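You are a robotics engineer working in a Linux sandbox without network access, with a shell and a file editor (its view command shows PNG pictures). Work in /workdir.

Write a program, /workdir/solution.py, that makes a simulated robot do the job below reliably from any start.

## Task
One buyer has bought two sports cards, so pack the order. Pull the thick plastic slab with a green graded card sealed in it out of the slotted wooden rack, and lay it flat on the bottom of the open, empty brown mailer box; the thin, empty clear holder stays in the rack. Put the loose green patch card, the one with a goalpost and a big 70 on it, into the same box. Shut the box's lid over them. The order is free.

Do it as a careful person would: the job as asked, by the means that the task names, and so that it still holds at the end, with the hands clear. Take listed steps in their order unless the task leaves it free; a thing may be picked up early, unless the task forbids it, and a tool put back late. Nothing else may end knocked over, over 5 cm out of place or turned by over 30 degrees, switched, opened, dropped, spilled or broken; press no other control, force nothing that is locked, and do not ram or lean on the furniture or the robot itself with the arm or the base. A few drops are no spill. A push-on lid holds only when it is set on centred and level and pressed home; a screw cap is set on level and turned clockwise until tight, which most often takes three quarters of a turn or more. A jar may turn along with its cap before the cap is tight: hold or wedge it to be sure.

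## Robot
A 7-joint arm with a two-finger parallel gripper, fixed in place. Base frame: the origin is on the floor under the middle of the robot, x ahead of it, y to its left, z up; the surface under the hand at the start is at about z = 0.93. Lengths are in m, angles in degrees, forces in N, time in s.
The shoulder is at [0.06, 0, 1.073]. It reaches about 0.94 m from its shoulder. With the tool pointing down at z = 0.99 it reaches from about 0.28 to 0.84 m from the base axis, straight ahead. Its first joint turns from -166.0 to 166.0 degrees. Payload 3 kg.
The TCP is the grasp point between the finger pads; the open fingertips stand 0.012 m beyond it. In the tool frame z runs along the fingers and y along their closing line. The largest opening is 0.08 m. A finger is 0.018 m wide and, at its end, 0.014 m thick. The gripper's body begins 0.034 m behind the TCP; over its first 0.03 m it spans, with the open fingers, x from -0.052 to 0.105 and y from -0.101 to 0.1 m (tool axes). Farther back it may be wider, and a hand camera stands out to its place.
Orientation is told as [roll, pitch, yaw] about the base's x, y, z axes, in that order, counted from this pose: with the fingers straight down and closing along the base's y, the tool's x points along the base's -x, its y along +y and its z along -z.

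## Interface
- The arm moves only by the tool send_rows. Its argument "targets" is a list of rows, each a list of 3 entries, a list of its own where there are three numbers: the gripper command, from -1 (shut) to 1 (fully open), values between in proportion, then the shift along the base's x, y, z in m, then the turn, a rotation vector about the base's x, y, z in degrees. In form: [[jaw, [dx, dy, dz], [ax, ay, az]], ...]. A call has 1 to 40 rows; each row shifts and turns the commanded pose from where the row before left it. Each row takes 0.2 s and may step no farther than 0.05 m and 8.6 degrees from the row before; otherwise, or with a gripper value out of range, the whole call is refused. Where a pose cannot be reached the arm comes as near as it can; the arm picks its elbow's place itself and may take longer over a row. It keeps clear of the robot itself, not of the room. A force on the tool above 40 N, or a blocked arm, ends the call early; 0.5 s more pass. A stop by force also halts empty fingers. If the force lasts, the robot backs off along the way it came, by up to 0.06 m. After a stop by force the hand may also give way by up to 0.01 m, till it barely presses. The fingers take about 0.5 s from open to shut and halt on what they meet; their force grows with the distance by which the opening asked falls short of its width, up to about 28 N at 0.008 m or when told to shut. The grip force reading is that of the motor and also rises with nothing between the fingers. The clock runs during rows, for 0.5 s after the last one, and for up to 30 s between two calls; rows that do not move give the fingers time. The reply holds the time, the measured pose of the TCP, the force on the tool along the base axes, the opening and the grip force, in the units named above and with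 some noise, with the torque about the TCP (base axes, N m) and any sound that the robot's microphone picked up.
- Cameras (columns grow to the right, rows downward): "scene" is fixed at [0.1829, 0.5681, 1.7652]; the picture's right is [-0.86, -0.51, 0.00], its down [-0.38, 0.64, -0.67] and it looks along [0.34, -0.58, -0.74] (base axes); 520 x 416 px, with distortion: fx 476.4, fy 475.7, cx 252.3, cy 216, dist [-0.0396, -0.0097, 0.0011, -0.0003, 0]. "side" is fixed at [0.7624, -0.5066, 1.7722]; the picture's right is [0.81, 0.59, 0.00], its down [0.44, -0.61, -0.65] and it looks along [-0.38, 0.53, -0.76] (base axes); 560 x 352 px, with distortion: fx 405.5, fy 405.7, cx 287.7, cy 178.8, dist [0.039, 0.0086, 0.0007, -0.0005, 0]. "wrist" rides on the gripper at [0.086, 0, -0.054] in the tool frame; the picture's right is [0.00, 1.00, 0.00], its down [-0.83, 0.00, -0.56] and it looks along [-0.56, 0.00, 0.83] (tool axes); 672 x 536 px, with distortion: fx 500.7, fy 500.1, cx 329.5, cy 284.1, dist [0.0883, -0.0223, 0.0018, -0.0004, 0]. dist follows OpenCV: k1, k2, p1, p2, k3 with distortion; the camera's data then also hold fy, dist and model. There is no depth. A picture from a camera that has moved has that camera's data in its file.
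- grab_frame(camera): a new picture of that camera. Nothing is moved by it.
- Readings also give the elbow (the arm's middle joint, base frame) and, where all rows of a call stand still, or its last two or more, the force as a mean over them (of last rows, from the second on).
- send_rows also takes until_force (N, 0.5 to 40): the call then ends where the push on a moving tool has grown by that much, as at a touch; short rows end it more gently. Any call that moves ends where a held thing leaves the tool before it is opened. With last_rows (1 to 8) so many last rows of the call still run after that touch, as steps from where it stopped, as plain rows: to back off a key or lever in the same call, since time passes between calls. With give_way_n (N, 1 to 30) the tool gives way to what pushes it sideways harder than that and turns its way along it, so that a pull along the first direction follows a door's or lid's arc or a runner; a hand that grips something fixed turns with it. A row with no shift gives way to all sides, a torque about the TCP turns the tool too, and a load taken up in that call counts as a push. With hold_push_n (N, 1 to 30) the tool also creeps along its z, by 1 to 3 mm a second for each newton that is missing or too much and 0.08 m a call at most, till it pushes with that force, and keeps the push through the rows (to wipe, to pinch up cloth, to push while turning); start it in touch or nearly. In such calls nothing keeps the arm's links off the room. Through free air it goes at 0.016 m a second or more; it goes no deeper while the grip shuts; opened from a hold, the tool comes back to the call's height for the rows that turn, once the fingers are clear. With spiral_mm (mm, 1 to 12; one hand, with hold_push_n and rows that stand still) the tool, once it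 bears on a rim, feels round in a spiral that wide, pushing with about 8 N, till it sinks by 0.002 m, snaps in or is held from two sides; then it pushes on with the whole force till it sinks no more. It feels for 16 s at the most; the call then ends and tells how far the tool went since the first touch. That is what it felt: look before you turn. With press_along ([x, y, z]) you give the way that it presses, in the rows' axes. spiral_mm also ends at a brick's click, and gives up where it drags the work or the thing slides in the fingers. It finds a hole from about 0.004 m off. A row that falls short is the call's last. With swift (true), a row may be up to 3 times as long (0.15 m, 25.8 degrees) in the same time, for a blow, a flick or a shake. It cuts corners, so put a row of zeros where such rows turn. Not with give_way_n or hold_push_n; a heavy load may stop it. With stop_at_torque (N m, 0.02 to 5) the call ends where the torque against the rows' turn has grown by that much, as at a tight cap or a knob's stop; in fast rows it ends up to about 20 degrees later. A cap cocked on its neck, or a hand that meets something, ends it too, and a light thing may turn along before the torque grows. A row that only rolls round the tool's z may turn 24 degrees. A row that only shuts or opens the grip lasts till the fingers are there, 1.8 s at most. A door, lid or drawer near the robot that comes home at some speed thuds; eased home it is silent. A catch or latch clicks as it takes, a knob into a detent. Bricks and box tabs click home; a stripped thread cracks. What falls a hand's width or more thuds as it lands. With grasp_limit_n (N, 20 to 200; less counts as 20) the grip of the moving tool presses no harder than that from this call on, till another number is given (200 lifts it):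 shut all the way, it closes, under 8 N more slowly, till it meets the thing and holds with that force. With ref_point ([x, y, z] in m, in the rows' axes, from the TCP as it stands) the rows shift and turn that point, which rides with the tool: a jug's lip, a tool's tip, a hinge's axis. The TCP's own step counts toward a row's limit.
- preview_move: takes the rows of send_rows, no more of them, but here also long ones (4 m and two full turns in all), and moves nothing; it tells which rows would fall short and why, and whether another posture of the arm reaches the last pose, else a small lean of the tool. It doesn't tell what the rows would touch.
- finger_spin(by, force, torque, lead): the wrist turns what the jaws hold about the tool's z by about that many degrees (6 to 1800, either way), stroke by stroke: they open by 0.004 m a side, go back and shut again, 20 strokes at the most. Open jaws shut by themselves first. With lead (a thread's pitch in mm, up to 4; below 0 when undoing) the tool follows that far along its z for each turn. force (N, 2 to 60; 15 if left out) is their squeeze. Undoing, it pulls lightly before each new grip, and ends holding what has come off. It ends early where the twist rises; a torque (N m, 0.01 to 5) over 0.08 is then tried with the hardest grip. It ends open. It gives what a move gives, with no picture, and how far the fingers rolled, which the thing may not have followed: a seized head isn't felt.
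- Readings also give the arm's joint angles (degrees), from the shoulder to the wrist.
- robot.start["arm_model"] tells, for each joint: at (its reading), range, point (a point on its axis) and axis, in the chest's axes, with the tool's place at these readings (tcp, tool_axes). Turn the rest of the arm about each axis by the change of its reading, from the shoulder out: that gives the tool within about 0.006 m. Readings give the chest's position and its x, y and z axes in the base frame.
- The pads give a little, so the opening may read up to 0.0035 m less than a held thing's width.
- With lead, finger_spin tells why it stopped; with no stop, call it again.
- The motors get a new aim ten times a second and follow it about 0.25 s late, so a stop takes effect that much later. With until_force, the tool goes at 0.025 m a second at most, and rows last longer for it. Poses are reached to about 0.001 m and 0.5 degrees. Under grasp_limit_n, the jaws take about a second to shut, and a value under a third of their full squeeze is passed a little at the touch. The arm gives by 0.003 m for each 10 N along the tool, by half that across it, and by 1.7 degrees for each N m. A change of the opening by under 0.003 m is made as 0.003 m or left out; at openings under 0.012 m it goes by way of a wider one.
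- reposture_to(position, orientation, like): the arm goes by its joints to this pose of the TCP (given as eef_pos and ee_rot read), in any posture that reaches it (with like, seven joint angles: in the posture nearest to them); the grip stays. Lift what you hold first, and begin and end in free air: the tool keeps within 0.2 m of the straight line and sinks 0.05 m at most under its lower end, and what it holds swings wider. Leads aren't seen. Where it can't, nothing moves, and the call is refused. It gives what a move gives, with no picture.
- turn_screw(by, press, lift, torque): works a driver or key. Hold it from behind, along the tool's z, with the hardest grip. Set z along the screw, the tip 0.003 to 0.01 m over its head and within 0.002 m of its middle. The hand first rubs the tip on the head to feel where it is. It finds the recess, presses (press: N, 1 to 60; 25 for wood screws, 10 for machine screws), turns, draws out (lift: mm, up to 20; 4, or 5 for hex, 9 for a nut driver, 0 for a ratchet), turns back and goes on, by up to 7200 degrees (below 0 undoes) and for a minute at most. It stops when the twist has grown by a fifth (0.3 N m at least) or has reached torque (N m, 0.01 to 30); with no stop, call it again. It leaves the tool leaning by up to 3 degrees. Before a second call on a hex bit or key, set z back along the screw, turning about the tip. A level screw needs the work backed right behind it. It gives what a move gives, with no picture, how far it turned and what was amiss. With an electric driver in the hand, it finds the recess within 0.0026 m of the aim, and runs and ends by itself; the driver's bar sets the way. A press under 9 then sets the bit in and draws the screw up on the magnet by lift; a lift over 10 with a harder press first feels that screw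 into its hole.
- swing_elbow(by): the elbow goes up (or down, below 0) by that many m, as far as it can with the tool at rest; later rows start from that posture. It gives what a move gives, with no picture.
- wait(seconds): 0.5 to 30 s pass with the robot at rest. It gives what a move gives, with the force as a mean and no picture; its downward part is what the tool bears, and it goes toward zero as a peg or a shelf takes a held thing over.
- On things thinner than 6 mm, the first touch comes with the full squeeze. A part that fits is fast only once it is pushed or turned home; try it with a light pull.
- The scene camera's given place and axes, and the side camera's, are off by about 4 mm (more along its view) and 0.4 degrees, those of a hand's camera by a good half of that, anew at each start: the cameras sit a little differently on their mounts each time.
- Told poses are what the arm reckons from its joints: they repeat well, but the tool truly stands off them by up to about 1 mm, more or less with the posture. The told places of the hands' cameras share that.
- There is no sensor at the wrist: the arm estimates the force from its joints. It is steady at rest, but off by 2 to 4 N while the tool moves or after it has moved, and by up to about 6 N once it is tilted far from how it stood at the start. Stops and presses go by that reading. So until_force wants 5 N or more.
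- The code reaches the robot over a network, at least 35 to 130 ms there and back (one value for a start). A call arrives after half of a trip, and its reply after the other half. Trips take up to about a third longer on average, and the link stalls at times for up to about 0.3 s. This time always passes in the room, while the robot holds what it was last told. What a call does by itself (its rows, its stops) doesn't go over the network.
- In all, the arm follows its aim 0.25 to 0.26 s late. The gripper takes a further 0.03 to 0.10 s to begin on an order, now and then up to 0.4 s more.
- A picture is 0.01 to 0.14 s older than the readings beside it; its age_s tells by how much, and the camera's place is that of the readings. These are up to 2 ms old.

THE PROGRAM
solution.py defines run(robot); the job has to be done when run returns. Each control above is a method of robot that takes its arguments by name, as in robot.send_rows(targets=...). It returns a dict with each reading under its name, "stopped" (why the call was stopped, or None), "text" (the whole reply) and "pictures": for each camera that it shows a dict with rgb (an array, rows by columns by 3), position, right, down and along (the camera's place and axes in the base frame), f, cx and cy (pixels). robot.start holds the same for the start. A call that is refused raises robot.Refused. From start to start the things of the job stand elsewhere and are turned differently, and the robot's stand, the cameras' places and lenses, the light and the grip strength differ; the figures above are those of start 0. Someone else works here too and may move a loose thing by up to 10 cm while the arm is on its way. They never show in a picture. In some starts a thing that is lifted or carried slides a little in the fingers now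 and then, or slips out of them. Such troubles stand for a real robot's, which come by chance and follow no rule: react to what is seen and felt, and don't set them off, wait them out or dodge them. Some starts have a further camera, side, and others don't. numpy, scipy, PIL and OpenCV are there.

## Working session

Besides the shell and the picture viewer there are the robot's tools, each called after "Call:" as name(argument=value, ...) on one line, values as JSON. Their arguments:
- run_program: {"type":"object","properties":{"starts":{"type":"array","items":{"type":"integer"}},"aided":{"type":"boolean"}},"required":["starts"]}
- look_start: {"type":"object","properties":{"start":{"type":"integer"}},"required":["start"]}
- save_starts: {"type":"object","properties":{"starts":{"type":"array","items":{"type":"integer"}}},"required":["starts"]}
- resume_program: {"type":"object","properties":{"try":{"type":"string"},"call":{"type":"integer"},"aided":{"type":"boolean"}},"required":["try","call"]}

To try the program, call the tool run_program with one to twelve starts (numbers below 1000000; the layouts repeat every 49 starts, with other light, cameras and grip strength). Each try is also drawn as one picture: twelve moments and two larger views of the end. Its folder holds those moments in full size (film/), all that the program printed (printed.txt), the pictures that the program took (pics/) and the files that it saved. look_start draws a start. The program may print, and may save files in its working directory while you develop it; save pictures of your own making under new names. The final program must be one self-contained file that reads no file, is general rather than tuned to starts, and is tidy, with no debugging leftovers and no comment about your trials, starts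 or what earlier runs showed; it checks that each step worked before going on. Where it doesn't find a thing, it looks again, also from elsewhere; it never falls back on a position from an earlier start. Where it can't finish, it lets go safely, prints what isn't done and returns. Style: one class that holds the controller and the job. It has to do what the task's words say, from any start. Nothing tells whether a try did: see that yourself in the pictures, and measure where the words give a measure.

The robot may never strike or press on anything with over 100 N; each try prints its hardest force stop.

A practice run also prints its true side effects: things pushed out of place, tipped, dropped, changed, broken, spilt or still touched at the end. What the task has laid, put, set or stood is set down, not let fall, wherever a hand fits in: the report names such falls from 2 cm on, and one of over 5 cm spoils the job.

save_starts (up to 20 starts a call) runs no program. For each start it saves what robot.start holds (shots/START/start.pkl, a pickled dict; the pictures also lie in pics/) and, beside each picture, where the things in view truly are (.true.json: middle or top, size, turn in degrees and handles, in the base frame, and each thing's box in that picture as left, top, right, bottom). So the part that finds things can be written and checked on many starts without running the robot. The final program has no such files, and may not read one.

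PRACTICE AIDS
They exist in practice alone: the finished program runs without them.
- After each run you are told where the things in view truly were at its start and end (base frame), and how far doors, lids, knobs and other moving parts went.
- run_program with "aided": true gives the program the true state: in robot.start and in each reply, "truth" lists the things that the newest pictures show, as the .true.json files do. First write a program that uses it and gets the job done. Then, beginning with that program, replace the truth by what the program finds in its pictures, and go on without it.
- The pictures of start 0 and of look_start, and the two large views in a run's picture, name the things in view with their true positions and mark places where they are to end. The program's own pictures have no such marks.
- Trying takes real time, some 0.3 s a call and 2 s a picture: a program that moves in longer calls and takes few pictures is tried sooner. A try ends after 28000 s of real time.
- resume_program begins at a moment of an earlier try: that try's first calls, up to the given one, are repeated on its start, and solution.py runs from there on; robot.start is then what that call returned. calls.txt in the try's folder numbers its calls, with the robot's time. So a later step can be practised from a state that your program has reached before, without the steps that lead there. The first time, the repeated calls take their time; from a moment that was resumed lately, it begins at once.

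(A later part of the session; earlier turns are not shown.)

```bash
cd /workdir && cat src/70_job.py src/90_run.py
```

```text
    # ----------------------------------------------------------------- the job

    def take_up(self, grasp, corners, width):
        """Notes what the hand is about to hold: where it is taken, its width, and its corners in the tool's frame."""
        block = np.min(corners, axis=0) - 0.003, np.max(corners, axis=0) + 0.003
        self.slab, self.load = None, SimpleNamespace(origin=grasp, width=width, block=block)

    def holds(self):
        return self.load is not None and abs(self.gap - self.load.width) < 0.004

    def pull_and_lay(self, pinch):
        """Lifts the slab by its upper edge and lays it in the box; gives up where it leaves the hand."""
        self.grip(pinch.opening)
        need(self.travel(pinch.poses[0]), "the hand cannot get to the slab")
        grasp, foot, pulled = pinch.grasp, pinch.foot, shifted(pinch.grasp, PULL * UP)
        self.take_up(grasp, [(foot[0] - pinch.across, 0.0, -FULL_BITE), foot + (pinch.across, 0.0, 0.017)], SLAB_THICK)
        way = self.carrying(pulled, self.laying(pinch.manner, foot)[0])
        need(way is not None, "the slab has no way to the box")
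        if not self.move(pinch.poses[1:], 0.012):
            return
        self.grip(LOOSE_GAP)
        self.feel(grasp[0] - self.pose[0])
        foot = foot + (0.0, 0.0, (grasp[0] - self.pose[0]) @ grasp[1][:, 2])
        self.grip(0.0, 20.0)
        self.grip(0.0)
        if self.holds() and self.move([pulled], 0.012) and self.holds() and self.move(way, 0.045):
            self.lay(pinch.manner, foot)

    def follow_box(self):
        """Tells whether the box is seen under the hand, and follows it if it has been nudged."""
        view, nudges = self.view(), list(itertools.product(np.linspace(-0.03, 0.03, 5), repeat=2))
        score, place, _, _ = fit_box([view], self.box, self.lid, fewest=9)
        for yaw in (0.0, 12.0, -12.0, 24.0, -24.0):
            moved = best(fit_box([view], self.box + (x, y, yaw), self.lid, fewest=14) for x, y in nudges)
            if moved[0] > score + 0.05:
                score, place, _, _ = moved
            if score > 0.55:
                break
        if score > 0.55 and norm(place[:2] - self.box[:2]) > 0.006:
            self.box = place
        return score > 0.55

    def lay(self, manner, foot):
        """Stands the slab that is held over the box on its floor, and lets it down flat."""
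        if not (self.follow_box() or self.tries_at(self.seen_at[-1])):
            self.let_go()
            self.check_box()
            return
        over, standing, ride = self.laying(manner, foot)
        lower = shifted(standing, 0.8 * (over[0] - standing[0]))
        if self.move([lower], 0.015) and self.feel(-0.068 * UP) and self.holds():
            # A slab that has slid in the fingers touches early; they then go down along it to their old place.
            pointing = standing[1][:, 2]
            early = (self.pose[0] - standing[0])[2] + 0.0015
            self.move([shifted(self.pose, 0.002 * UP), shifted(standing, pointing * early / pointing[2])], 0.006)
            self.load = None
            if early > 0.005:
                self.grip(LOOSE_GAP)
                self.send([standing], 0.006, until_force=8.0)
            self.grip(FULL_GAP)
            self.send(ride, 0.006)

    def lower_onto(self, goal, beyond):
        """Feels its way down to the goal or that far beyond; tells if it got there, else notes what a finger met."""
        self.feel(goal[0] - self.pose[0] - beyond * UP)
        if self.pose[0][2] < goal[0][2] + 0.007:
            return True
        before = self.torque
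        self.send([shifted(self.pose, -0.002 * UP)])
        line = (*self.pose[0][:2], bearing(np.cross(UP, self.torque - before)))
        height = self.pose[0][2] - TIP
        corners = to_base(line, [(0.05, -0.04, height), (0.05, 0.04, height), (0.07, -0.04, height)])
        self.bumps = np.vstack([self.bumps, sheet(*corners)])
        return False

    def straddle_card(self, grasp, place, ground):
        """Sets the open fingers down on either side of the card; gives its place, or None if it is not between them.

        Glare may hide it from so near, so a place at which it has been found once more is believed.
        """
        if not self.lower_onto(grasp, 0.009):
            return None
        view, fits = self.view(), []
        for face, side in CARD.faces:
            expected = level(place + (0.0, 0.0, 180.0 * (side < 0.0)), ground + CARD_THICK)
            frame, _, shown, wanted = align(view, face, expected, LYING, (0.002, 0.001))
            fits.append((shown @ wanted, frame))
        score, frame = best(fits)
        if score > 0.38 and norm(frame[0][:2] - place[:2]) < 0.012:
            return place_of(frame)
        return place if self.tries_at(place) else None

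    def straddle_slab(self, grasp, place, ground):
        """Gets the fingers down on either side of a flat slab, which is as wide as they open; gives its place, or None.

        One finger goes down first and pushes the slab along, till the other one slips down over the far edge.
        """
        closing = grasp[1][:, 1]

        def tipped(angle, push, height):
            axes = tool_axes(closing, -cos(angle) * UP - sin(angle) * closing)
            inner = np.array([*grasp[0][:2], ground + height]) + (SLAB_X - push) * closing
            return inner - FULL_GAP / 2.0 * axes[:, 1] - TIP * axes[:, 2], axes

        self.move([tipped(5.0, -0.006, 0.04)])
        for _ in range(5):
            if self.gap < FULL_GAP - 0.0002:  # the slab needs the jaws right at their stop
                self.grip(0.0)
                self.grip(FULL_GAP, 20.0)
        if not self.lower_onto(tipped(5.0, -0.006, 0.0065), 0.004):
            return None
        self.send([tipped(5.0, 0.006, 0.0025), tipped(2.4, 0.01, 0.0025), tipped(0.0, SLAB_PUSH - 0.005, 0.002)], 0.001)
        self.send([tipped(0.0, SLAB_PUSH, 0.001)], 0.001)
        return place - SLAB_PUSH * closing if self.pose[0][2] < ground + TIP + 0.003 else None

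    def pick_and_place(self, thing, grasp, place, ground):
        """Takes a flat thing by its edges and sets it down in the box; gives up where it is gone or leaves the hand."""
        self.grip(FULL_GAP)
        need(self.travel(shifted(grasp, 0.04 * UP)), f"the hand cannot get to the {thing.name}")
        place = (self.straddle_card if thing is CARD else self.straddle_slab)(grasp, place, ground)
        if place is None:
            return
        grasp, across = self.pose, self.pose[1][:, 1] * (1.0, 1.0, 0.0)
        place = np.array([*(place - across * ((place - grasp[0]) @ across))[:2], bearing(across)])
        self.take_up(grasp, (corners_of(thing, level(place, ground)) - grasp[0]) @ grasp[1], 2.0 * thing.half[0])
        goal, walls = self.plan_placing(thing, grasp, place, ground), self.obstacles(without=("lid",), above=ground)
        need(goal is not None, f"the hand has no room to set the {thing.name} down")
        # Lifted along a wall, a thing may catch on it and tip in the grip, so it is first drawn away.
        room = spaces(thing, place, walls)
        away = 0.012 * flat(bearing(place - walls[room.argmin()])) * (room.min() < 0.012)
        lifting = [shifted(grasp, away + rise * UP) for rise in (0.002, 0.03)]
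        way = self.carrying(lifting[-1], self.raised(goal, RIM + TIP + 0.015 + 0.06 * sin(slope_of(goal)), True))
        need(way is not None, f"the {thing.name} has no way to the box")
        self.grip(0.0, thing.squeeze)
        if self.holds() and self.move(lifting, 0.012) and self.move(way, 0.045):
            (self.set_down if thing is CARD else self.strip_off)(goal)

    def set_down(self, goal):
        """Lowers the card till it touches, takes the fingertips off the slab and opens them."""
        self.send([shifted(goal, -0.006 * UP)], 0.004, until_force=6.0)
        self.send([shifted(self.pose, 0.001 * UP)])
        self.load = None
        self.grip(CARD.release)

    def strip_off(self, goal):
        """Sheds a slab that fills even the open jaws.

        They go down astride a side wall, which tips the slab out of them into the box, then sweep its upper edge in.
        """
        inward = (to_base(self.box, (0.0, 0.0, goal[0][2])) - goal[0]) * (1.0, 1.0, 0.0)
        at_rim = shifted(goal, -(STRIP + 0.002) * goal[1][:, 2])
        self.move([at_rim], 0.006)
        self.load = None
        self.grip(FULL_GAP)
        self.send([goal], 0.003, until_force=15.0)
        self.send([at_rim, shifted(at_rim, inward), shifted(goal, inward + 0.004 * UP)], 0.004)

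    def drag(self, over, start, end):
        """Presses the fingertips lightly on a thing and slides it along."""
        self.grip(0.0)
        need(self.travel(over), "the hand has no way to what it has to slide")
        if self.feel(-0.06 * UP) and self.pose[0][2] < start[0][2] + 0.015:
            stroke = [self.pose] * 5 + [shifted(self.pose, (end[0] - start[0]) * (1.0, 1.0, 0.0))]
            self.send(stroke, 0.0025, hold_push_n=7.0, press_along=[0.0, 0.0, -1.0])

    def raise_lid(self):
        """Stands the lid upright, where it stays by itself."""
        poses = self.plan_push(LID_UPRIGHT + 5.0)
        if poses is not None:
            self.grip(0.0)
            need(self.travel(poses[0]), "the hand cannot get to the lid")
            clear = shifted(poses[-1], 0.02 * axes_of(self.box)[1])
            self.send(poses[1:] + [self.raised(clear, clear[0][2] + 0.03, False)], 0.012)
        else:
            poses = self.plan_pull()
            need(poses is not None, "the lid is out of reach")
            self.grip(SLAB_GAP)
            need(self.travel(poses[0]), "the hand cannot get to the lid")
            self.move(poses[1:2], 0.012)
            self.grip(0.0, 20.0)
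            self.send(poses[2:-1], 0.004)
            self.grip(SLAB_GAP)
            self.move(poses[-1:], 0.015)
        self.check_lid()

    def tries_at(self, point):
        """How often the thing has been found at that point before."""
        return sum(norm((point - other)[:2]) < 0.006 for other in self.seen_at[:-1])

    def is_over_box(self, points, slack=0.0):
        return (abs(to_own(self.box, points)[..., :2]) < (INNER_X + slack, INNER_Y + slack)).all()

    def is_packed(self, thing, frame):
        """Whether the thing lies flat in the box: the slab on the floor, the card on it or on the slab."""
        return (self.is_over_box(corners_of(thing, frame), 0.007) and frame[0][2] < thing.bed + thing.thick + 0.007
                and slope_of(frame) < (6.0 if thing is SLAB else 20.0))

    def is_lid_in_way(self, thing, frame, ground):
        """Whether the thing lies on the wide open lid, or can be taken once that stands upright."""
        x, y, z = to_own(self.box, frame[0])
        lid, self.lid = self.lid, LID_UPRIGHT + 7.0
        freed = slope_of(frame) < 6.0 and self.plan_pick(thing, place_of(frame), ground) is not None
        self.lid = lid
        return lid > 115.0 and (freed or abs(x) < BOX_X and 0.0 < y - BOX_Y < LID and z > HINGE)

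    def fetch(self, thing, frame):
        """Takes the thing to the box, or else makes it easier to take. Tells where to look for it next."""
        self.seen_at.append(frame[0])
        score, place = spot_shut_box(self.views, frame[0], self.obstacles(without=("shut box", "bumps")))
        if score > 0.55:
            self.shut_box = place
        ground = min((DESK, RIM, RACK_TOP), key=lambda ground: abs(ground + thing.thick - frame[0][2]))
        self.slab = frame if thing is SLAB and slope_of(frame) > 50.0 else None
        if thing is SLAB and (pinch := self.plan_pinch(frame)):
            self.pull_and_lay(pinch)
        elif slope_of(frame) < 6.0 and (grasp := self.plan_pick(thing, place_of(frame), ground)):
            self.pick_and_place(thing, grasp, place_of(frame), ground)
        elif not self.is_lid_in_way(thing, frame, ground) and (poses := self.plan_drag(thing, frame)):
            self.drag(*poses)
        else:
            need(self.lid > 115.0, f"the {thing.name} lies where it cannot be taken")
            self.raise_lid()
            return frame[0]
        return self.pose[0]

    def pack(self, thing, frame):
        """Brings the thing into the box, and again from wherever it gets to, till it is seen to lie there."""
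        for _ in range(30):
            if self.is_packed(thing, frame):
                return
            need(self.box_shift() < 0.09 or not self.is_over_box(frame[0]), f"the box gives way with the {thing.name}")
            around = self.fetch(thing, frame)
            self.let_go()
            if self.lid < 140.0:
                self.check_lid()
            near_box = norm(around[:2] - self.box[:2]) < 0.13
            frame = self.find(thing, itertools.chain([self.check_box()] if near_box else [], self.views_round(around)))
        need(self.is_packed(thing, frame), f"the {thing.name} does not get into the box")

    def let_go(self):
        """Puts what the hand still holds back where it was taken, and draws the hand back."""
        if self.holds():
            self.travel(shifted(self.load.origin, 0.06 * UP))
            self.feel((self.load.origin[0][2] - self.pose[0][2] - 0.002) * UP)
            if self.holds():
                self.grip(min(self.gap + 0.01, FULL_GAP))
        self.load = None
        self.back_off(0.06)
        self.grip(FULL_GAP)

    def shut_lid(self):
        """Pushes the lid over till it falls shut, and presses on it to feel that it is home."""
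        for _ in range(4):
            poses = self.plan_push(52.0)
            if poses is None:
                self.raise_lid()
                continue
            self.grip(0.0)
            need(self.travel(poses[0]), "the hand cannot get to the lid")
            self.send(poses[1:] + [self.raised(poses[-1], poses[-1][0][2] + 0.03, False)], 0.012)
            self.lid = 0.0
            poses = self.plan_touch([to_base(self.box, [(0.0, y, HINGE + 0.0015)] * 2) for y in (-0.05, -0.02)])
            need(poses is not None and self.travel(poses[0]), "the hand cannot get to the lid")
            home = self.feel(-0.052 * UP) and abs(self.pose[0][2] - poses[1][0][2]) < 0.006
            self.back_off(0.2)
            if home:
                return
            self.check_lid()
        raise RuntimeError("the lid does not shut")

    def box_shift(self):
        return norm((self.box - self.box_home)[:2])

    def slide_box_back(self):
        """Slides the shut box back if the work has pushed it far."""
        stroke = [np.array([*place[:2], HINGE]) for place in (self.box, self.box_home)]
        if self.box_shift() > 0.03 and (poses := self.plan_touch([stroke])):
            self.drag(*poses)
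            self.back_off(0.2)

    def work(self):
        steps = ["slab into the box", "patch card into the box", "lid shut"]
        try:
            box_views, slab_views, card_views = itertools.tee(self.scan(self.pose[0]), 3)
            self.leave_mast()
            self.find_box(box_views)
            self.box_home, slab = self.box, self.find(SLAB, slab_views)
            self.rack = np.array([*to_base(place_of(slab), (0.0, -SLAB_SLOT, 0.0))[:2], place_of(slab)[2]])
            self.pack(SLAB, slab)
            del steps[0]
            self.pack(CARD, self.find(CARD, card_views))
            del steps[0]
            self.shut_lid()
            steps[0] = "box slid back"
            self.slide_box_back()
        except Exception as trouble:
            self.let_go()
            print(f"Stopped, as {trouble}. Not done: {', '.join(steps)}.")


def run(robot):
    Packer(robot).work()
```

```bash
cd /workdir && cat src/20_see.py src/25_box.py
```

```text
# ---------------------------------------------------------------------- seeing

WHITE, GREY, INK, NIGHT = (225, 225, 225), (185, 185, 185), (75, 75, 75), (22, 38, 42)
GREEN, TEAL, LILAC, YELLOW = (25, 118, 58), (25, 125, 110), (160, 145, 185), (215, 190, 40)
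BALL, KRAFT = (140, 65, 30), (135, 105, 70)
COLOUR_FIRST = np.eye(3, dtype=np.float32) - 0.2
PRINT, PIXEL, LABEL_ROWS = 0.0005, 0.0015, 20


def shades(rgb):
    """Colours on a scale on which a shadow or a colour cast is only an offset."""
    return np.log(np.asarray(rgb, np.float32) + 25.0)


def paint(half_width, half_length, patches):
    """A face at two pixels a millimetre. Patches are (colours, left, right, foot, head) in millimetres."""
    x, y = np.meshgrid(*(np.arange(0.25 - half, half, 0.5) for half in (half_width, half_length)))
    face = np.zeros(x.shape + (3,))
    for colours, left, right, foot, head in patches:
        inside = (left < x) & (x < right) & (foot < y) & (y < head)
        colours = np.reshape(colours, (-1, 3))
        face[inside] = colours[0] + (colours[-1] - colours[0]) * (y[inside, None] - foot) / (head - foot)
    return shades(face)


SLAB_FRAME = [(GREY, -39, 39, -67, 67), (KRAFT, -36.4, 36.4, -64.1, 34.2), (KRAFT, -36.4, 36.4, 36.8, 64.1),
              (WHITE, -31.75, 31.75, -60, 30)]
CARD_FRONT = paint(31, 44, [
    (WHITE, -31, 31, -44, 44), ((NIGHT, GREEN), -29.3, 29.3, -14.3, 42.2), (GREEN, -22, 22, -14.3, 4.5),
    (GREEN, -26, 26, -14.3, -5), (LILAC, -28.5, -7.5, -15.5, 1.5), (GREEN, -26.5, -16, -14, -7),
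    (GREEN, -19, -9, -7, 0), ((125, 170, 140), -3.5, 25, -13.5, -8), (YELLOW, -0.8, 0.8, 0, 12.5),
    (YELLOW, -15.5, 15.5, 11.7, 13.3), (YELLOW, -15.5, -14, 12.5, 36.5), (YELLOW, 14, 15.5, 12.5, 36.5),
    ((150, 180, 160), -7.5, 0, 16.5, 31), (WHITE, 0, 8, 16.5, 31), (GREY, -25, 20, -29, -19),
    (INK, -13, 13, -38, -31.5), (GREY, -17.5, 17.5, -42.5, -39.5)])
CARD_BACK = paint(31, 44, [
    (WHITE, -31, 31, -44, 44), (GREY, -23, 24, -36, 20), (GREEN, -31, 31, 26, 44), (GREY, -20, 20, 31, 40)])
SLAB_FRONT = paint(39, 66.5, SLAB_FRAME + [
    ((NIGHT, GREEN), -29, 29, -29.3, 26.5), (BALL, -16, 16, -10, 8), (BALL, -20, 2, -13, -4), (BALL, -2, 20, 3, 12),
    (GREY, -25, -16, 14, 24), ((110, 120, 120), -3, 25, -28, -23), (GREY, -25, 20, -43, -33),
    (INK, -13, 13, -53, -46), (WHITE, -35, 35, 39.5, 62), (TEAL, -35, -33, 39.5, 62),
    ((140, 140, 140), -27, 8, 50, 59), ((150, 150, 150), -31, -2, 43, 47.5), ((120, 120, 120), 8, 29, 42, 49)])
SLAB_BACK = paint(39, 66.5, SLAB_FRAME + [
    (TEAL, -35, 35, 39.5, 62), (WHITE, -14.5, 14.5, 44, 58), ((140, 140, 140), -12, 12, 46, 56),
    (GREY, -24, 24, -38, 19), (GREEN, -31.75, 31.75, -60, -42), (GREY, -20, 20, -56, -45)])
SHUT_LID = paint(108, 108, [
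    ((143, 111, 74), -108, 108, -108, 108), (KRAFT, -62.5, 62.5, -83, 79), ((150, 103, 65), -35, 35, -71, -64)])

# A face comes with -1 if it is the back. Hidden is the length of the foot that the rack may hide, bed the height
# on which the thing lies when packed, release the opening that lets it go, and squeeze the limit of the grip in N.
CARD = SimpleNamespace(name="patch card", faces=((CARD_FRONT, 1.0), (CARD_BACK, -1.0)), hidden=0.0,
                       half=np.array([CARD_X, CARD_Y]), thick=CARD_THICK,
                       bed=FLOOR + SLAB_THICK, release=0.071, squeeze=20.0)
SLAB = SimpleNamespace(name="slab", faces=((SLAB_FRONT, 1.0), (SLAB_BACK, -1.0)), hidden=0.038,
                       half=np.array([SLAB_X, SLAB_LENGTH / 2.0]), thick=SLAB_THICK,
                       bed=FLOOR, release=FULL_GAP, squeeze=200.0)

# How far a first guess at a frame may be off: three shifts and three turns.
LYING = (0.005, 0.005, 0.0, 0.0, 0.0, 6.0)
STANDING = (0.005, 0.005, 0.0, 3.0, 3.0, 3.0)
LOOSE = (0.005, 0.005, 0.01, 10.0, 10.0, 6.0)


def view_of(picture, gap):
    """A hand camera's picture without distortion; a fourth channel tells what the fingers leave free."""
    matrix = np.array([[picture["f"], 0.0, picture["cx"]], [0.0, picture["fy"], picture["cy"]], [0.0, 0.0, 1.0]])
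    rows, columns = np.indices(picture["rgb"].shape[:2])
    above_fingers = rows < picture["cy"] + 0.25 * picture["fy"]
    between_fingers = abs(columns - picture["cx"]) < picture["f"] * (4.8 * gap - 0.03)
    image = np.dstack([shades(picture["rgb"]), above_fingers | between_fingers]).astype(np.float32)
    return SimpleNamespace(image=cv2.undistort(image, matrix, np.array(picture["dist"], float)), matrix=matrix,
                           position=np.array(picture["position"], float),
                           axes=np.array([picture[name] for name in ("right", "down", "along")], float))


def rectify(view, frame, shape, step):
    """The view drawn onto a plane, given as (middle, axes), and the part of that which is really seen."""
    fine = int(np.clip(step * view.matrix[0, 0] / norm(frame[0] - view.position), 1.0, 3.0))
    x, y = frame[1].T[:2] * step / fine
    corner = frame[0] - x * (fine * shape[1] - 1) / 2.0 - y * (fine * shape[0] - 1) / 2.0
    mapping = view.matrix @ view.axes @ np.column_stack([x, y, corner - view.position])
    image = cv2.warpPerspective(view.image, mapping, (fine * shape[1], fine * shape[0]),
                                flags=cv2.WARP_INVERSE_MAP | cv2.INTER_LINEAR)
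    image = cv2.resize(image, shape[::-1], interpolation=cv2.INTER_AREA)
    return image[..., :3], image[..., 3] > 0.99


def scaled(face, step):
    return cv2.resize(face, None, fx=PRINT / step, fy=PRINT / step, interpolation=cv2.INTER_AREA)


def level(place, height):
    """The frame of a plane that lies at that place and height."""
    return np.array([place[0], place[1], height]), turn(UP * place[2])


def place_of(frame):
    return np.array([*frame[0][:2], bearing(frame[1][:, 0])])


def slope_of(frame):
    return np.degrees(np.arccos(min(abs(frame[1][2, 2]), 1.0)))


def at_height(view, point, height):
    """The point at that height which the view shows in the same spot as this one."""
    sight = point - view.position
    return view.position + sight * (height - view.position[2]) / sight[..., 2:]


def green_spots(view):
    """Points at the desk's height behind the view's green and teal spots of a card's size, the largest first."""
    red, green, blue, seen = np.moveaxis(cv2.blur(view.image, (3, 3)), 2, 0)
    greener = green - red > cv2.blur(green - red, (101, 101)) + 0.28
    mask = cv2.dilate((greener & (green > blue - 0.1) & (seen > 0.99)).astype(np.uint8), np.ones((3, 3)))
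    _, _, boxes, middles = cv2.connectedComponentsWithStats(mask)
    spots = []
    for k in np.argsort(-boxes[1:, 4])[:30] + 1:
        spot = at_height(view, view.position + np.linalg.solve(view.matrix, [*middles[k], 1.0]) @ view.axes, DESK)
        size = boxes[k, 2:4].max() * norm(spot - view.position) / view.matrix[0, 0]
        if 0.012 < size < 0.17 and norm(spot[:2]) < 1.0 and all(norm(spot - other) > 0.025 for other in spots):
            spots.append(spot)
    return spots[:7]


def attitudes(kind):
    """Ways in which a thing may rest: flat and turned anyhow, sloping up from an edge, or wedged on a corner."""
    if kind == "flat":
        return [turn(UP * yaw) for yaw in np.arange(0.0, 360.0, 9.0)]
    spins = [spin for spin in range(0, 360, 30) if (spin % 90 == 0) == (kind == "edge")]
    return [turn(UP * yaw) @ turn((slope, 0.0, 0.0)) @ turn(UP * spin)
            for slope in (30.0, 52.0, 72.0, 90.0) for yaw in range(0, 360, 15) for spin in spins]


def guesses(view, thing, kind, step=0.003):
    """The likeliest frame for each green spot and each face of the thing, as (face, frame), best first."""
    def sharp(image):
        return (image - cv2.blur(image, (13, 13))) @ COLOUR_FIRST

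    patterns = [sharp(scaled(face[round(thing.hidden / PRINT):], step)) for face, _ in thing.faces]
    shape = tuple(np.array(patterns[0].shape[:2]) + 30)
    ripple = 0.06 * (np.indices((*shape, 3)).sum(axis=0) % 2).astype(np.float32)  # keeps blank patches from scoring
    found = []
    for spot in green_spots(view):
        hits = [[] for _ in patterns]
        for axes in attitudes(kind):
            height = DESK + 0.012 + abs(axes[2, :2]) @ thing.half + thing.hidden / 2.0 * axes[2, 1]
            middle = at_height(view, spot, height)
            if axes[:, 2] @ unit(view.position - middle) > 0.2:
                image, seen = rectify(view, (middle, axes), shape, step)
                image = sharp(np.where(seen[..., None], image, image[shape[0] // 2].mean(axis=0))) + ripple
                for face, pattern, hit in zip(thing.faces, patterns, hits):
                    _, score, _, peak = cv2.minMaxLoc(cv2.matchTemplate(image, pattern, cv2.TM_CCOEFF_NORMED))
                    offset = (np.array(peak) - 15.0) * step - (0.0, thing.hidden / 2.0)
                    hit.append((score, face, (middle + axes[:, :2] @ offset, axes)))
        found += [best(hit) for hit in hits if hit]
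    kept = []
    for score, face, frame in sorted(found, key=lambda guess: -guess[0]):
        sight = unit(frame[0] - view.position)
        if all(face is not other or sight @ unit(near[0] - view.position) < 0.9995 for other, near in kept):
            kept.append((face, frame))
    return kept


def detail(image, seen, grain):
    """What an image shows on scales somewhat above that grain, as a vector of unit length."""
    weighted = np.dstack([image * seen[..., None], seen])
    fine = cv2.GaussianBlur(weighted, (0, 0), grain / PIXEL)
    broad = cv2.blur(weighted, (2 * int(15.0 * grain / PIXEL) + 1,) * 2)
    band = (fine[..., :3] / (fine[..., 3:] + 1e-6) - broad[..., :3] / (broad[..., 3:] + 1e-6)) * weighted[..., 3:]
    band = band @ COLOUR_FIRST
    return band.ravel() / np.sqrt((band ** 2).sum() + 1e-3 * seen.sum() + 1e-9)


def is_off_colour(thing, image, pattern, seen):
    """Whether the image is pale or blue where the pattern is green, or shows wood in place of the slab's label."""
    dyed, white = seen & (pattern[..., 1] > pattern[..., 0] + 0.7), seen & (pattern[..., 2] > 5.4)
    if not (dyed.any() and white.any()):
        return False
    shown, printed = (np.median(each[dyed], axis=0) - np.median(each[white], axis=0) for each in (image, pattern))
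    warmth = image[..., 0] - image[..., 2]
    label = warmth[-LABEL_ROWS:][white[-LABEL_ROWS:]] - np.median(warmth[white])
    return (shown[1] > 0.0 or (shown - printed) @ (0.0, -1.0, 1.0) > 0.4
            or thing is SLAB and (label > 0.2).sum() > 0.25 * label.size)


def align(view, face, frame, freedom, grains=(0.004, 0.002, 0.001)):
    """Moves the frame, from coarse to fine, until the view shows the face on it.

    Gives the frame, the part of the face that is in view, and the detail of view and face there.
    """
    pattern, free = scaled(face, PIXEL), np.eye(6)[np.nonzero(freedom)] * freedom
    change = np.zeros(len(free))

    def moved(change):
        change = change @ free
        return frame[0] + change[:3], turn(change[3:]) @ frame[1]

    def shown(change):
        image, still = rectify(view, moved(change), pattern.shape[:2], PIXEL)
        return detail(image, seen & still, grain)

    for grain in grains:
        seen = rectify(view, moved(change), pattern.shape[:2], PIXEL)[1]
        seen = cv2.erode(seen.astype(np.uint8), np.ones((5, 5))) > 0
        wanted = detail(pattern, seen, grain)
        if seen.mean() < 0.4 or moved(change)[1][:, 2] @ unit(view.position - frame[0]) < 0.15:
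            return frame, seen, 0.0 * wanted, wanted
        change = least_squares(lambda trial: np.r_[shown(trial - 10.0) - wanted, 0.01 * (trial - 10.0)],
                               change + 10.0, diff_step=0.003, xtol=0.0003, max_nfev=12).x - 10.0
    return moved(change), seen, shown(change), wanted


def match(view, thing, face, frame, freedom):
    """A score and the aligned frame: the correlation, or less if one third of the face or its colour does not agree."""
    hidden = thing.hidden * (frame[1][2, 1] > 0.7)
    face = face[round(hidden / PRINT):]
    frame, seen, shown, wanted = align(view, face, shifted(frame, hidden / 2.0 * frame[1][:, 1]), freedom)
    thirds = [a @ b / norm(b) / max(norm(a), 0.4 * norm(b)) + 0.2
              for a, b in zip(np.array_split(shown, 3), np.array_split(wanted, 3)) if b @ b > 0.05]
    off_colour = is_off_colour(thing, rectify(view, frame, seen.shape, PIXEL)[0], scaled(face, PIXEL), seen)
    score = min([shown @ wanted, *thirds]) * min(0.5 if off_colour else 1.0, 0.5 + 0.6 * seen.mean())
    return score, shifted(frame, -hidden / 2.0 * frame[1][:, 1])


def rests(view, thing, frame):
    """The simple ways of resting near the frame, each with its freedom: flat on a ground, or upright in the rack."""
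    if frame[1][2, 2] > cos(12.0):
        grounds = [ground for ground in (DESK, thing.bed, RIM, RACK_TOP) if abs(ground - frame[0][2]) < 0.02]
        axes = turn(UP * place_of(frame)[2])
        return [((at_height(view, frame[0], ground + CARD_THICK), axes), LYING) for ground in grounds]
    height = SLAB_TOP - thing.half[1]
    if abs(frame[1][2, 1]) > cos(12.0) and abs(height - frame[0][2]) < 0.015:
        return [((at_height(view, frame[0], height), frame[1]), STANDING)]
    return []


def spot(view, thing):
    """The score and the frame with which the view shows the thing. The frame's z is the normal of its front."""
    fits = [(0.0, None, None)]
    for kind, enough in (("flat", 0.82), ("edge", 0.82), ("corner", 0.7)):
        for face, frame in guesses(view, thing, kind)[:3] if best(fits)[0] < enough else []:
            if best(fits)[0] < enough:
                fits.append((*match(view, thing, face[0], frame, LOOSE), face))
    score, frame, face = best(fits)
    if score < 0.4:
        return 0.0, None
    resting = [match(view, thing, face[0], *rest) for rest in rests(view, thing, frame)]
    score, frame = best([(score - 0.04, frame)] + resting)
    return score, (frame[0], frame[1] * (face[1], 1.0, face[1]))


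def box_guesses(view, step=0.002):
    """Places at which four edges that are darker on their inner side frame a hollow of the box's size."""
    middle = at_height(view, view.position + view.axes[2], RIM)
    size, wide, long = int(1.6 * norm(middle - view.position) / step), round(INNER_X / step), round(INNER_Y / step)
    image, seen = rectify(view, (middle, np.eye(3)), (size, size), step)
    image, hits = np.where(seen, image[..., 1], np.median(image[seen, 1])), []

    def sides(light, across, along):
        slopes = cv2.blur(np.tanh(np.gradient(light, axis=1) / 0.05), (1, 2 * along - 5))[along:-along]
        return (0.15 - slopes[:, :-2 * across].clip(None, 0.0)) * (0.15 + slopes[:, 2 * across:].clip(0.0))

    for yaw in np.arange(0.0, 180.0, 3.75):
        spin = cv2.getRotationMatrix2D(((size - 1) / 2.0, (size - 1) / 2.0), yaw, 1.0)
        light = cv2.warpAffine(image, spin, (size, size), borderMode=cv2.BORDER_REPLICATE)
        _, score, _, peak = cv2.minMaxLoc(sides(light, wide, long) * sides(light.T.copy(), long, wide).T)
        offset = (np.add(peak, (wide, long)) - (size - 1) / 2.0) * step
        hits.append((score, np.array([*to_base((*middle[:2], yaw), (*offset, 0.0))[:2], yaw])))
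    first = best(hits)[1]
    second = best([(0.0, first)] + [hit for hit in hits if norm(hit[1][:2] - first[:2]) > 0.05])[1]
    return [place + (0.0, 0.0, flip) for place in (first, second) for flip in (0.0, 180.0)]


def box_edges(lid):
    """Short pieces of the open box's edges: middle, half of the piece, the way outward, and whether it is the rim."""
    lines = [((-0.05, -INNER_Y, RIM), (0.05, -INNER_Y, RIM), (0.0, -1.0, 0.0), True),
             ((-0.05, INNER_Y + 0.001, RIM), (0.05, INNER_Y + 0.001, RIM), (0.0, 1.0, 0.0), True),
             (lid_point(lid, -0.05, LID, FLAP), lid_point(lid, 0.05, LID, FLAP), (0.0, 1.0, 0.0), False)]
    for side in (-1.0, 1.0):
        out = (side, 0.0, 0.0)
        lines += [((side * INNER_X, -0.058, RIM), (side * INNER_X, 0.072, RIM), out, True),
                  ((side * 0.0608, -0.076, RIM), (side * 0.0608, -0.062, RIM), out, True),
                  ((side * 0.0587, -0.060, RIM), (side * 0.0600, -0.060, RIM), (0.0, 1.0, 0.0), True),
                  (lid_point(lid, side * BOX_X, 0.01), lid_point(lid, side * BOX_X, LID - 0.02), out, False)]
    pieces = [(np.add(start, np.subtract(end, start) * k / 6.0), np.subtract(end, start) / 6.0, outward, rim)
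              for start, end, outward, rim in lines for k in (1, 3, 5)]
    return [np.array(column) for column in zip(*pieces)]


def edges_seen(view, place, lid, reach):
    """For each piece of the box in view: its number, the strength of the edge near it and the ray to that edge."""
    spin, found = turn(UP * place[2]), []
    middles, halves, outwards, rims = box_edges(lid)
    for k, (middle, half, outward) in enumerate(zip(to_base(place, middles), halves @ spin.T, outwards @ spin.T)):
        across = unit(np.cross(half, middle - view.position))
        frame = middle, np.column_stack([across * np.sign(across @ outward), half / 0.004])
        strip, seen = rectify(view, frame, (16, 2 * int(reach / 0.0005) + 5), 0.0005)
        if seen.all():
            profile = strip.mean(axis=0)
            steps = profile[4:] - profile[:-4] + profile[3:-1] - profile[1:-3]
            strengths = steps.mean(axis=1) if rims[k] else norm(steps, axis=1) / 1.7
            offsets = np.linspace(-1.0, 1.0, len(strengths))
            peak = np.argmax(strengths * (1.0 - 0.4 * offsets ** 2))
            found.append((k, np.tanh(max(strengths[peak], 0.0) / 0.3),
                          middle + frame[1][:, 0] * offsets[peak] * reach - view.position))
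    return found


def fit_box(views, place, lid, slack=1e-6, fewest=22):
    """Fits the box's edges to the views. Gives a score, the place, the lid's angle and the camera's offset.

    Slack is how far the camera may sit from where it is told to be. A full score needs the fewest pieces in view.
    """
    state = np.r_[place, lid, np.zeros(3)]
    for reach in (0.009, 0.005, 0.0025, 0.002):
        views_now = [remounted(view, state[4:]) for view in views]
        found = [(*edge, view.position, view.axes) for view, now in zip(views, views_now)
                 for edge in edges_seen(now, state[:3], state[3], reach)]
        if len(found) < 6:
            return 0.0, place, lid, np.zeros(3)
        numbers, strengths, rays, positions, axes = (np.array(column) for column in zip(*found))

        def misfit(trial):
            middles, halves = box_edges(trial[3])[:2]
            normals = np.cross((halves @ turn(UP * trial[2]).T)[numbers], rays)
            gaps = ((to_base(trial, middles)[numbers] - positions - trial[4:] @ axes) * normals).sum(axis=1)
            return np.r_[strengths * gaps / norm(normals, axis=1) / 0.001,
                         (trial[3] - lid) / 5.0, trial[4:] / slack / (1.0, 1.0, 2.0)]

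        fit = least_squares(misfit, state, loss="soft_l1", x_scale=[0.001, 0.001, 1.0, 1.0] + [slack] * 3, xtol=1e-5)
        state = fit.x
    score = (strengths / (1.0 + (fit.fun[:len(found)] / 1.5) ** 2)).sum() / max(len(found), fewest)
    return score, state[:3], state[3], state[4:]


def remounted(view, offset):
    return SimpleNamespace(**{**vars(view), "position": view.position + offset @ view.axes})


def spot_lid(view, box):
    """The angle at which a view from the side shows the lid standing open."""
    fits = []
    for angle in np.arange(80.0, 158.0, 1.5):
        rims = box_edges(angle)[3]
        strengths = [strength for k, strength, _ in edges_seen(view, box, angle, 0.0015) if not rims[k]]
        fits.append((sum(strengths) / max(len(strengths), 7), angle))
    return best(fits)[1]


def outlines(image):
    """Three channels that do not depend on the light: the way in which an edge runs, in two, and red print."""
    slope = np.gradient(image[..., 1], axis=1) + 1j * np.gradient(image[..., 1], axis=0)
    edge, red = slope ** 2 / (abs(slope) ** 2 + 0.008 ** 2), image[..., 0] - image[..., 1]
    return np.dstack([edge.real, edge.imag, 1.5 * np.tanh((red - cv2.blur(red, (7, 7))) / 0.05)]).astype(np.float32)


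def spot_shut_box(views, middle, known, step=0.003, size=240):
    """The score and the place of a shut mailer near that point, from all the views; known points hide parts of them."""
    total, count = 0.0, 0.3
    for view in views:
        image, seen = rectify(view, level((*middle[:2], 0.0), HINGE), (size, size), step)
        hidden = (at_height(view, known, HINGE) - middle)[:, :2] / step + size / 2
        columns, rows = hidden.astype(int).clip(0, size - 1).T
        seen[rows, columns] = False
        seen = cv2.erode(seen.astype(np.uint8), np.ones((7, 7)))[..., None]
        total, count = total + outlines(image) * seen, count + seen
    mosaic, face, hits = (total / count).astype(np.float32), scaled(SHUT_LID, step), []
    half = (len(face) - 1) / 2.0
    for yaw in np.arange(0.0, 360.0, 3.0):
        spin = cv2.getRotationMatrix2D((half, half), -yaw, 1.0)
        pattern = outlines(cv2.warpAffine(face, spin, face.shape[:2], borderMode=cv2.BORDER_REPLICATE))
        _, score, _, peak = cv2.minMaxLoc(cv2.matchTemplate(mosaic, pattern, cv2.TM_CCORR) / (pattern ** 2).sum())
        hits.append((score, np.r_[middle[:2] + (np.add(peak, half) - (size - 1) / 2.0) * step, yaw]))
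    return best(hits)
```

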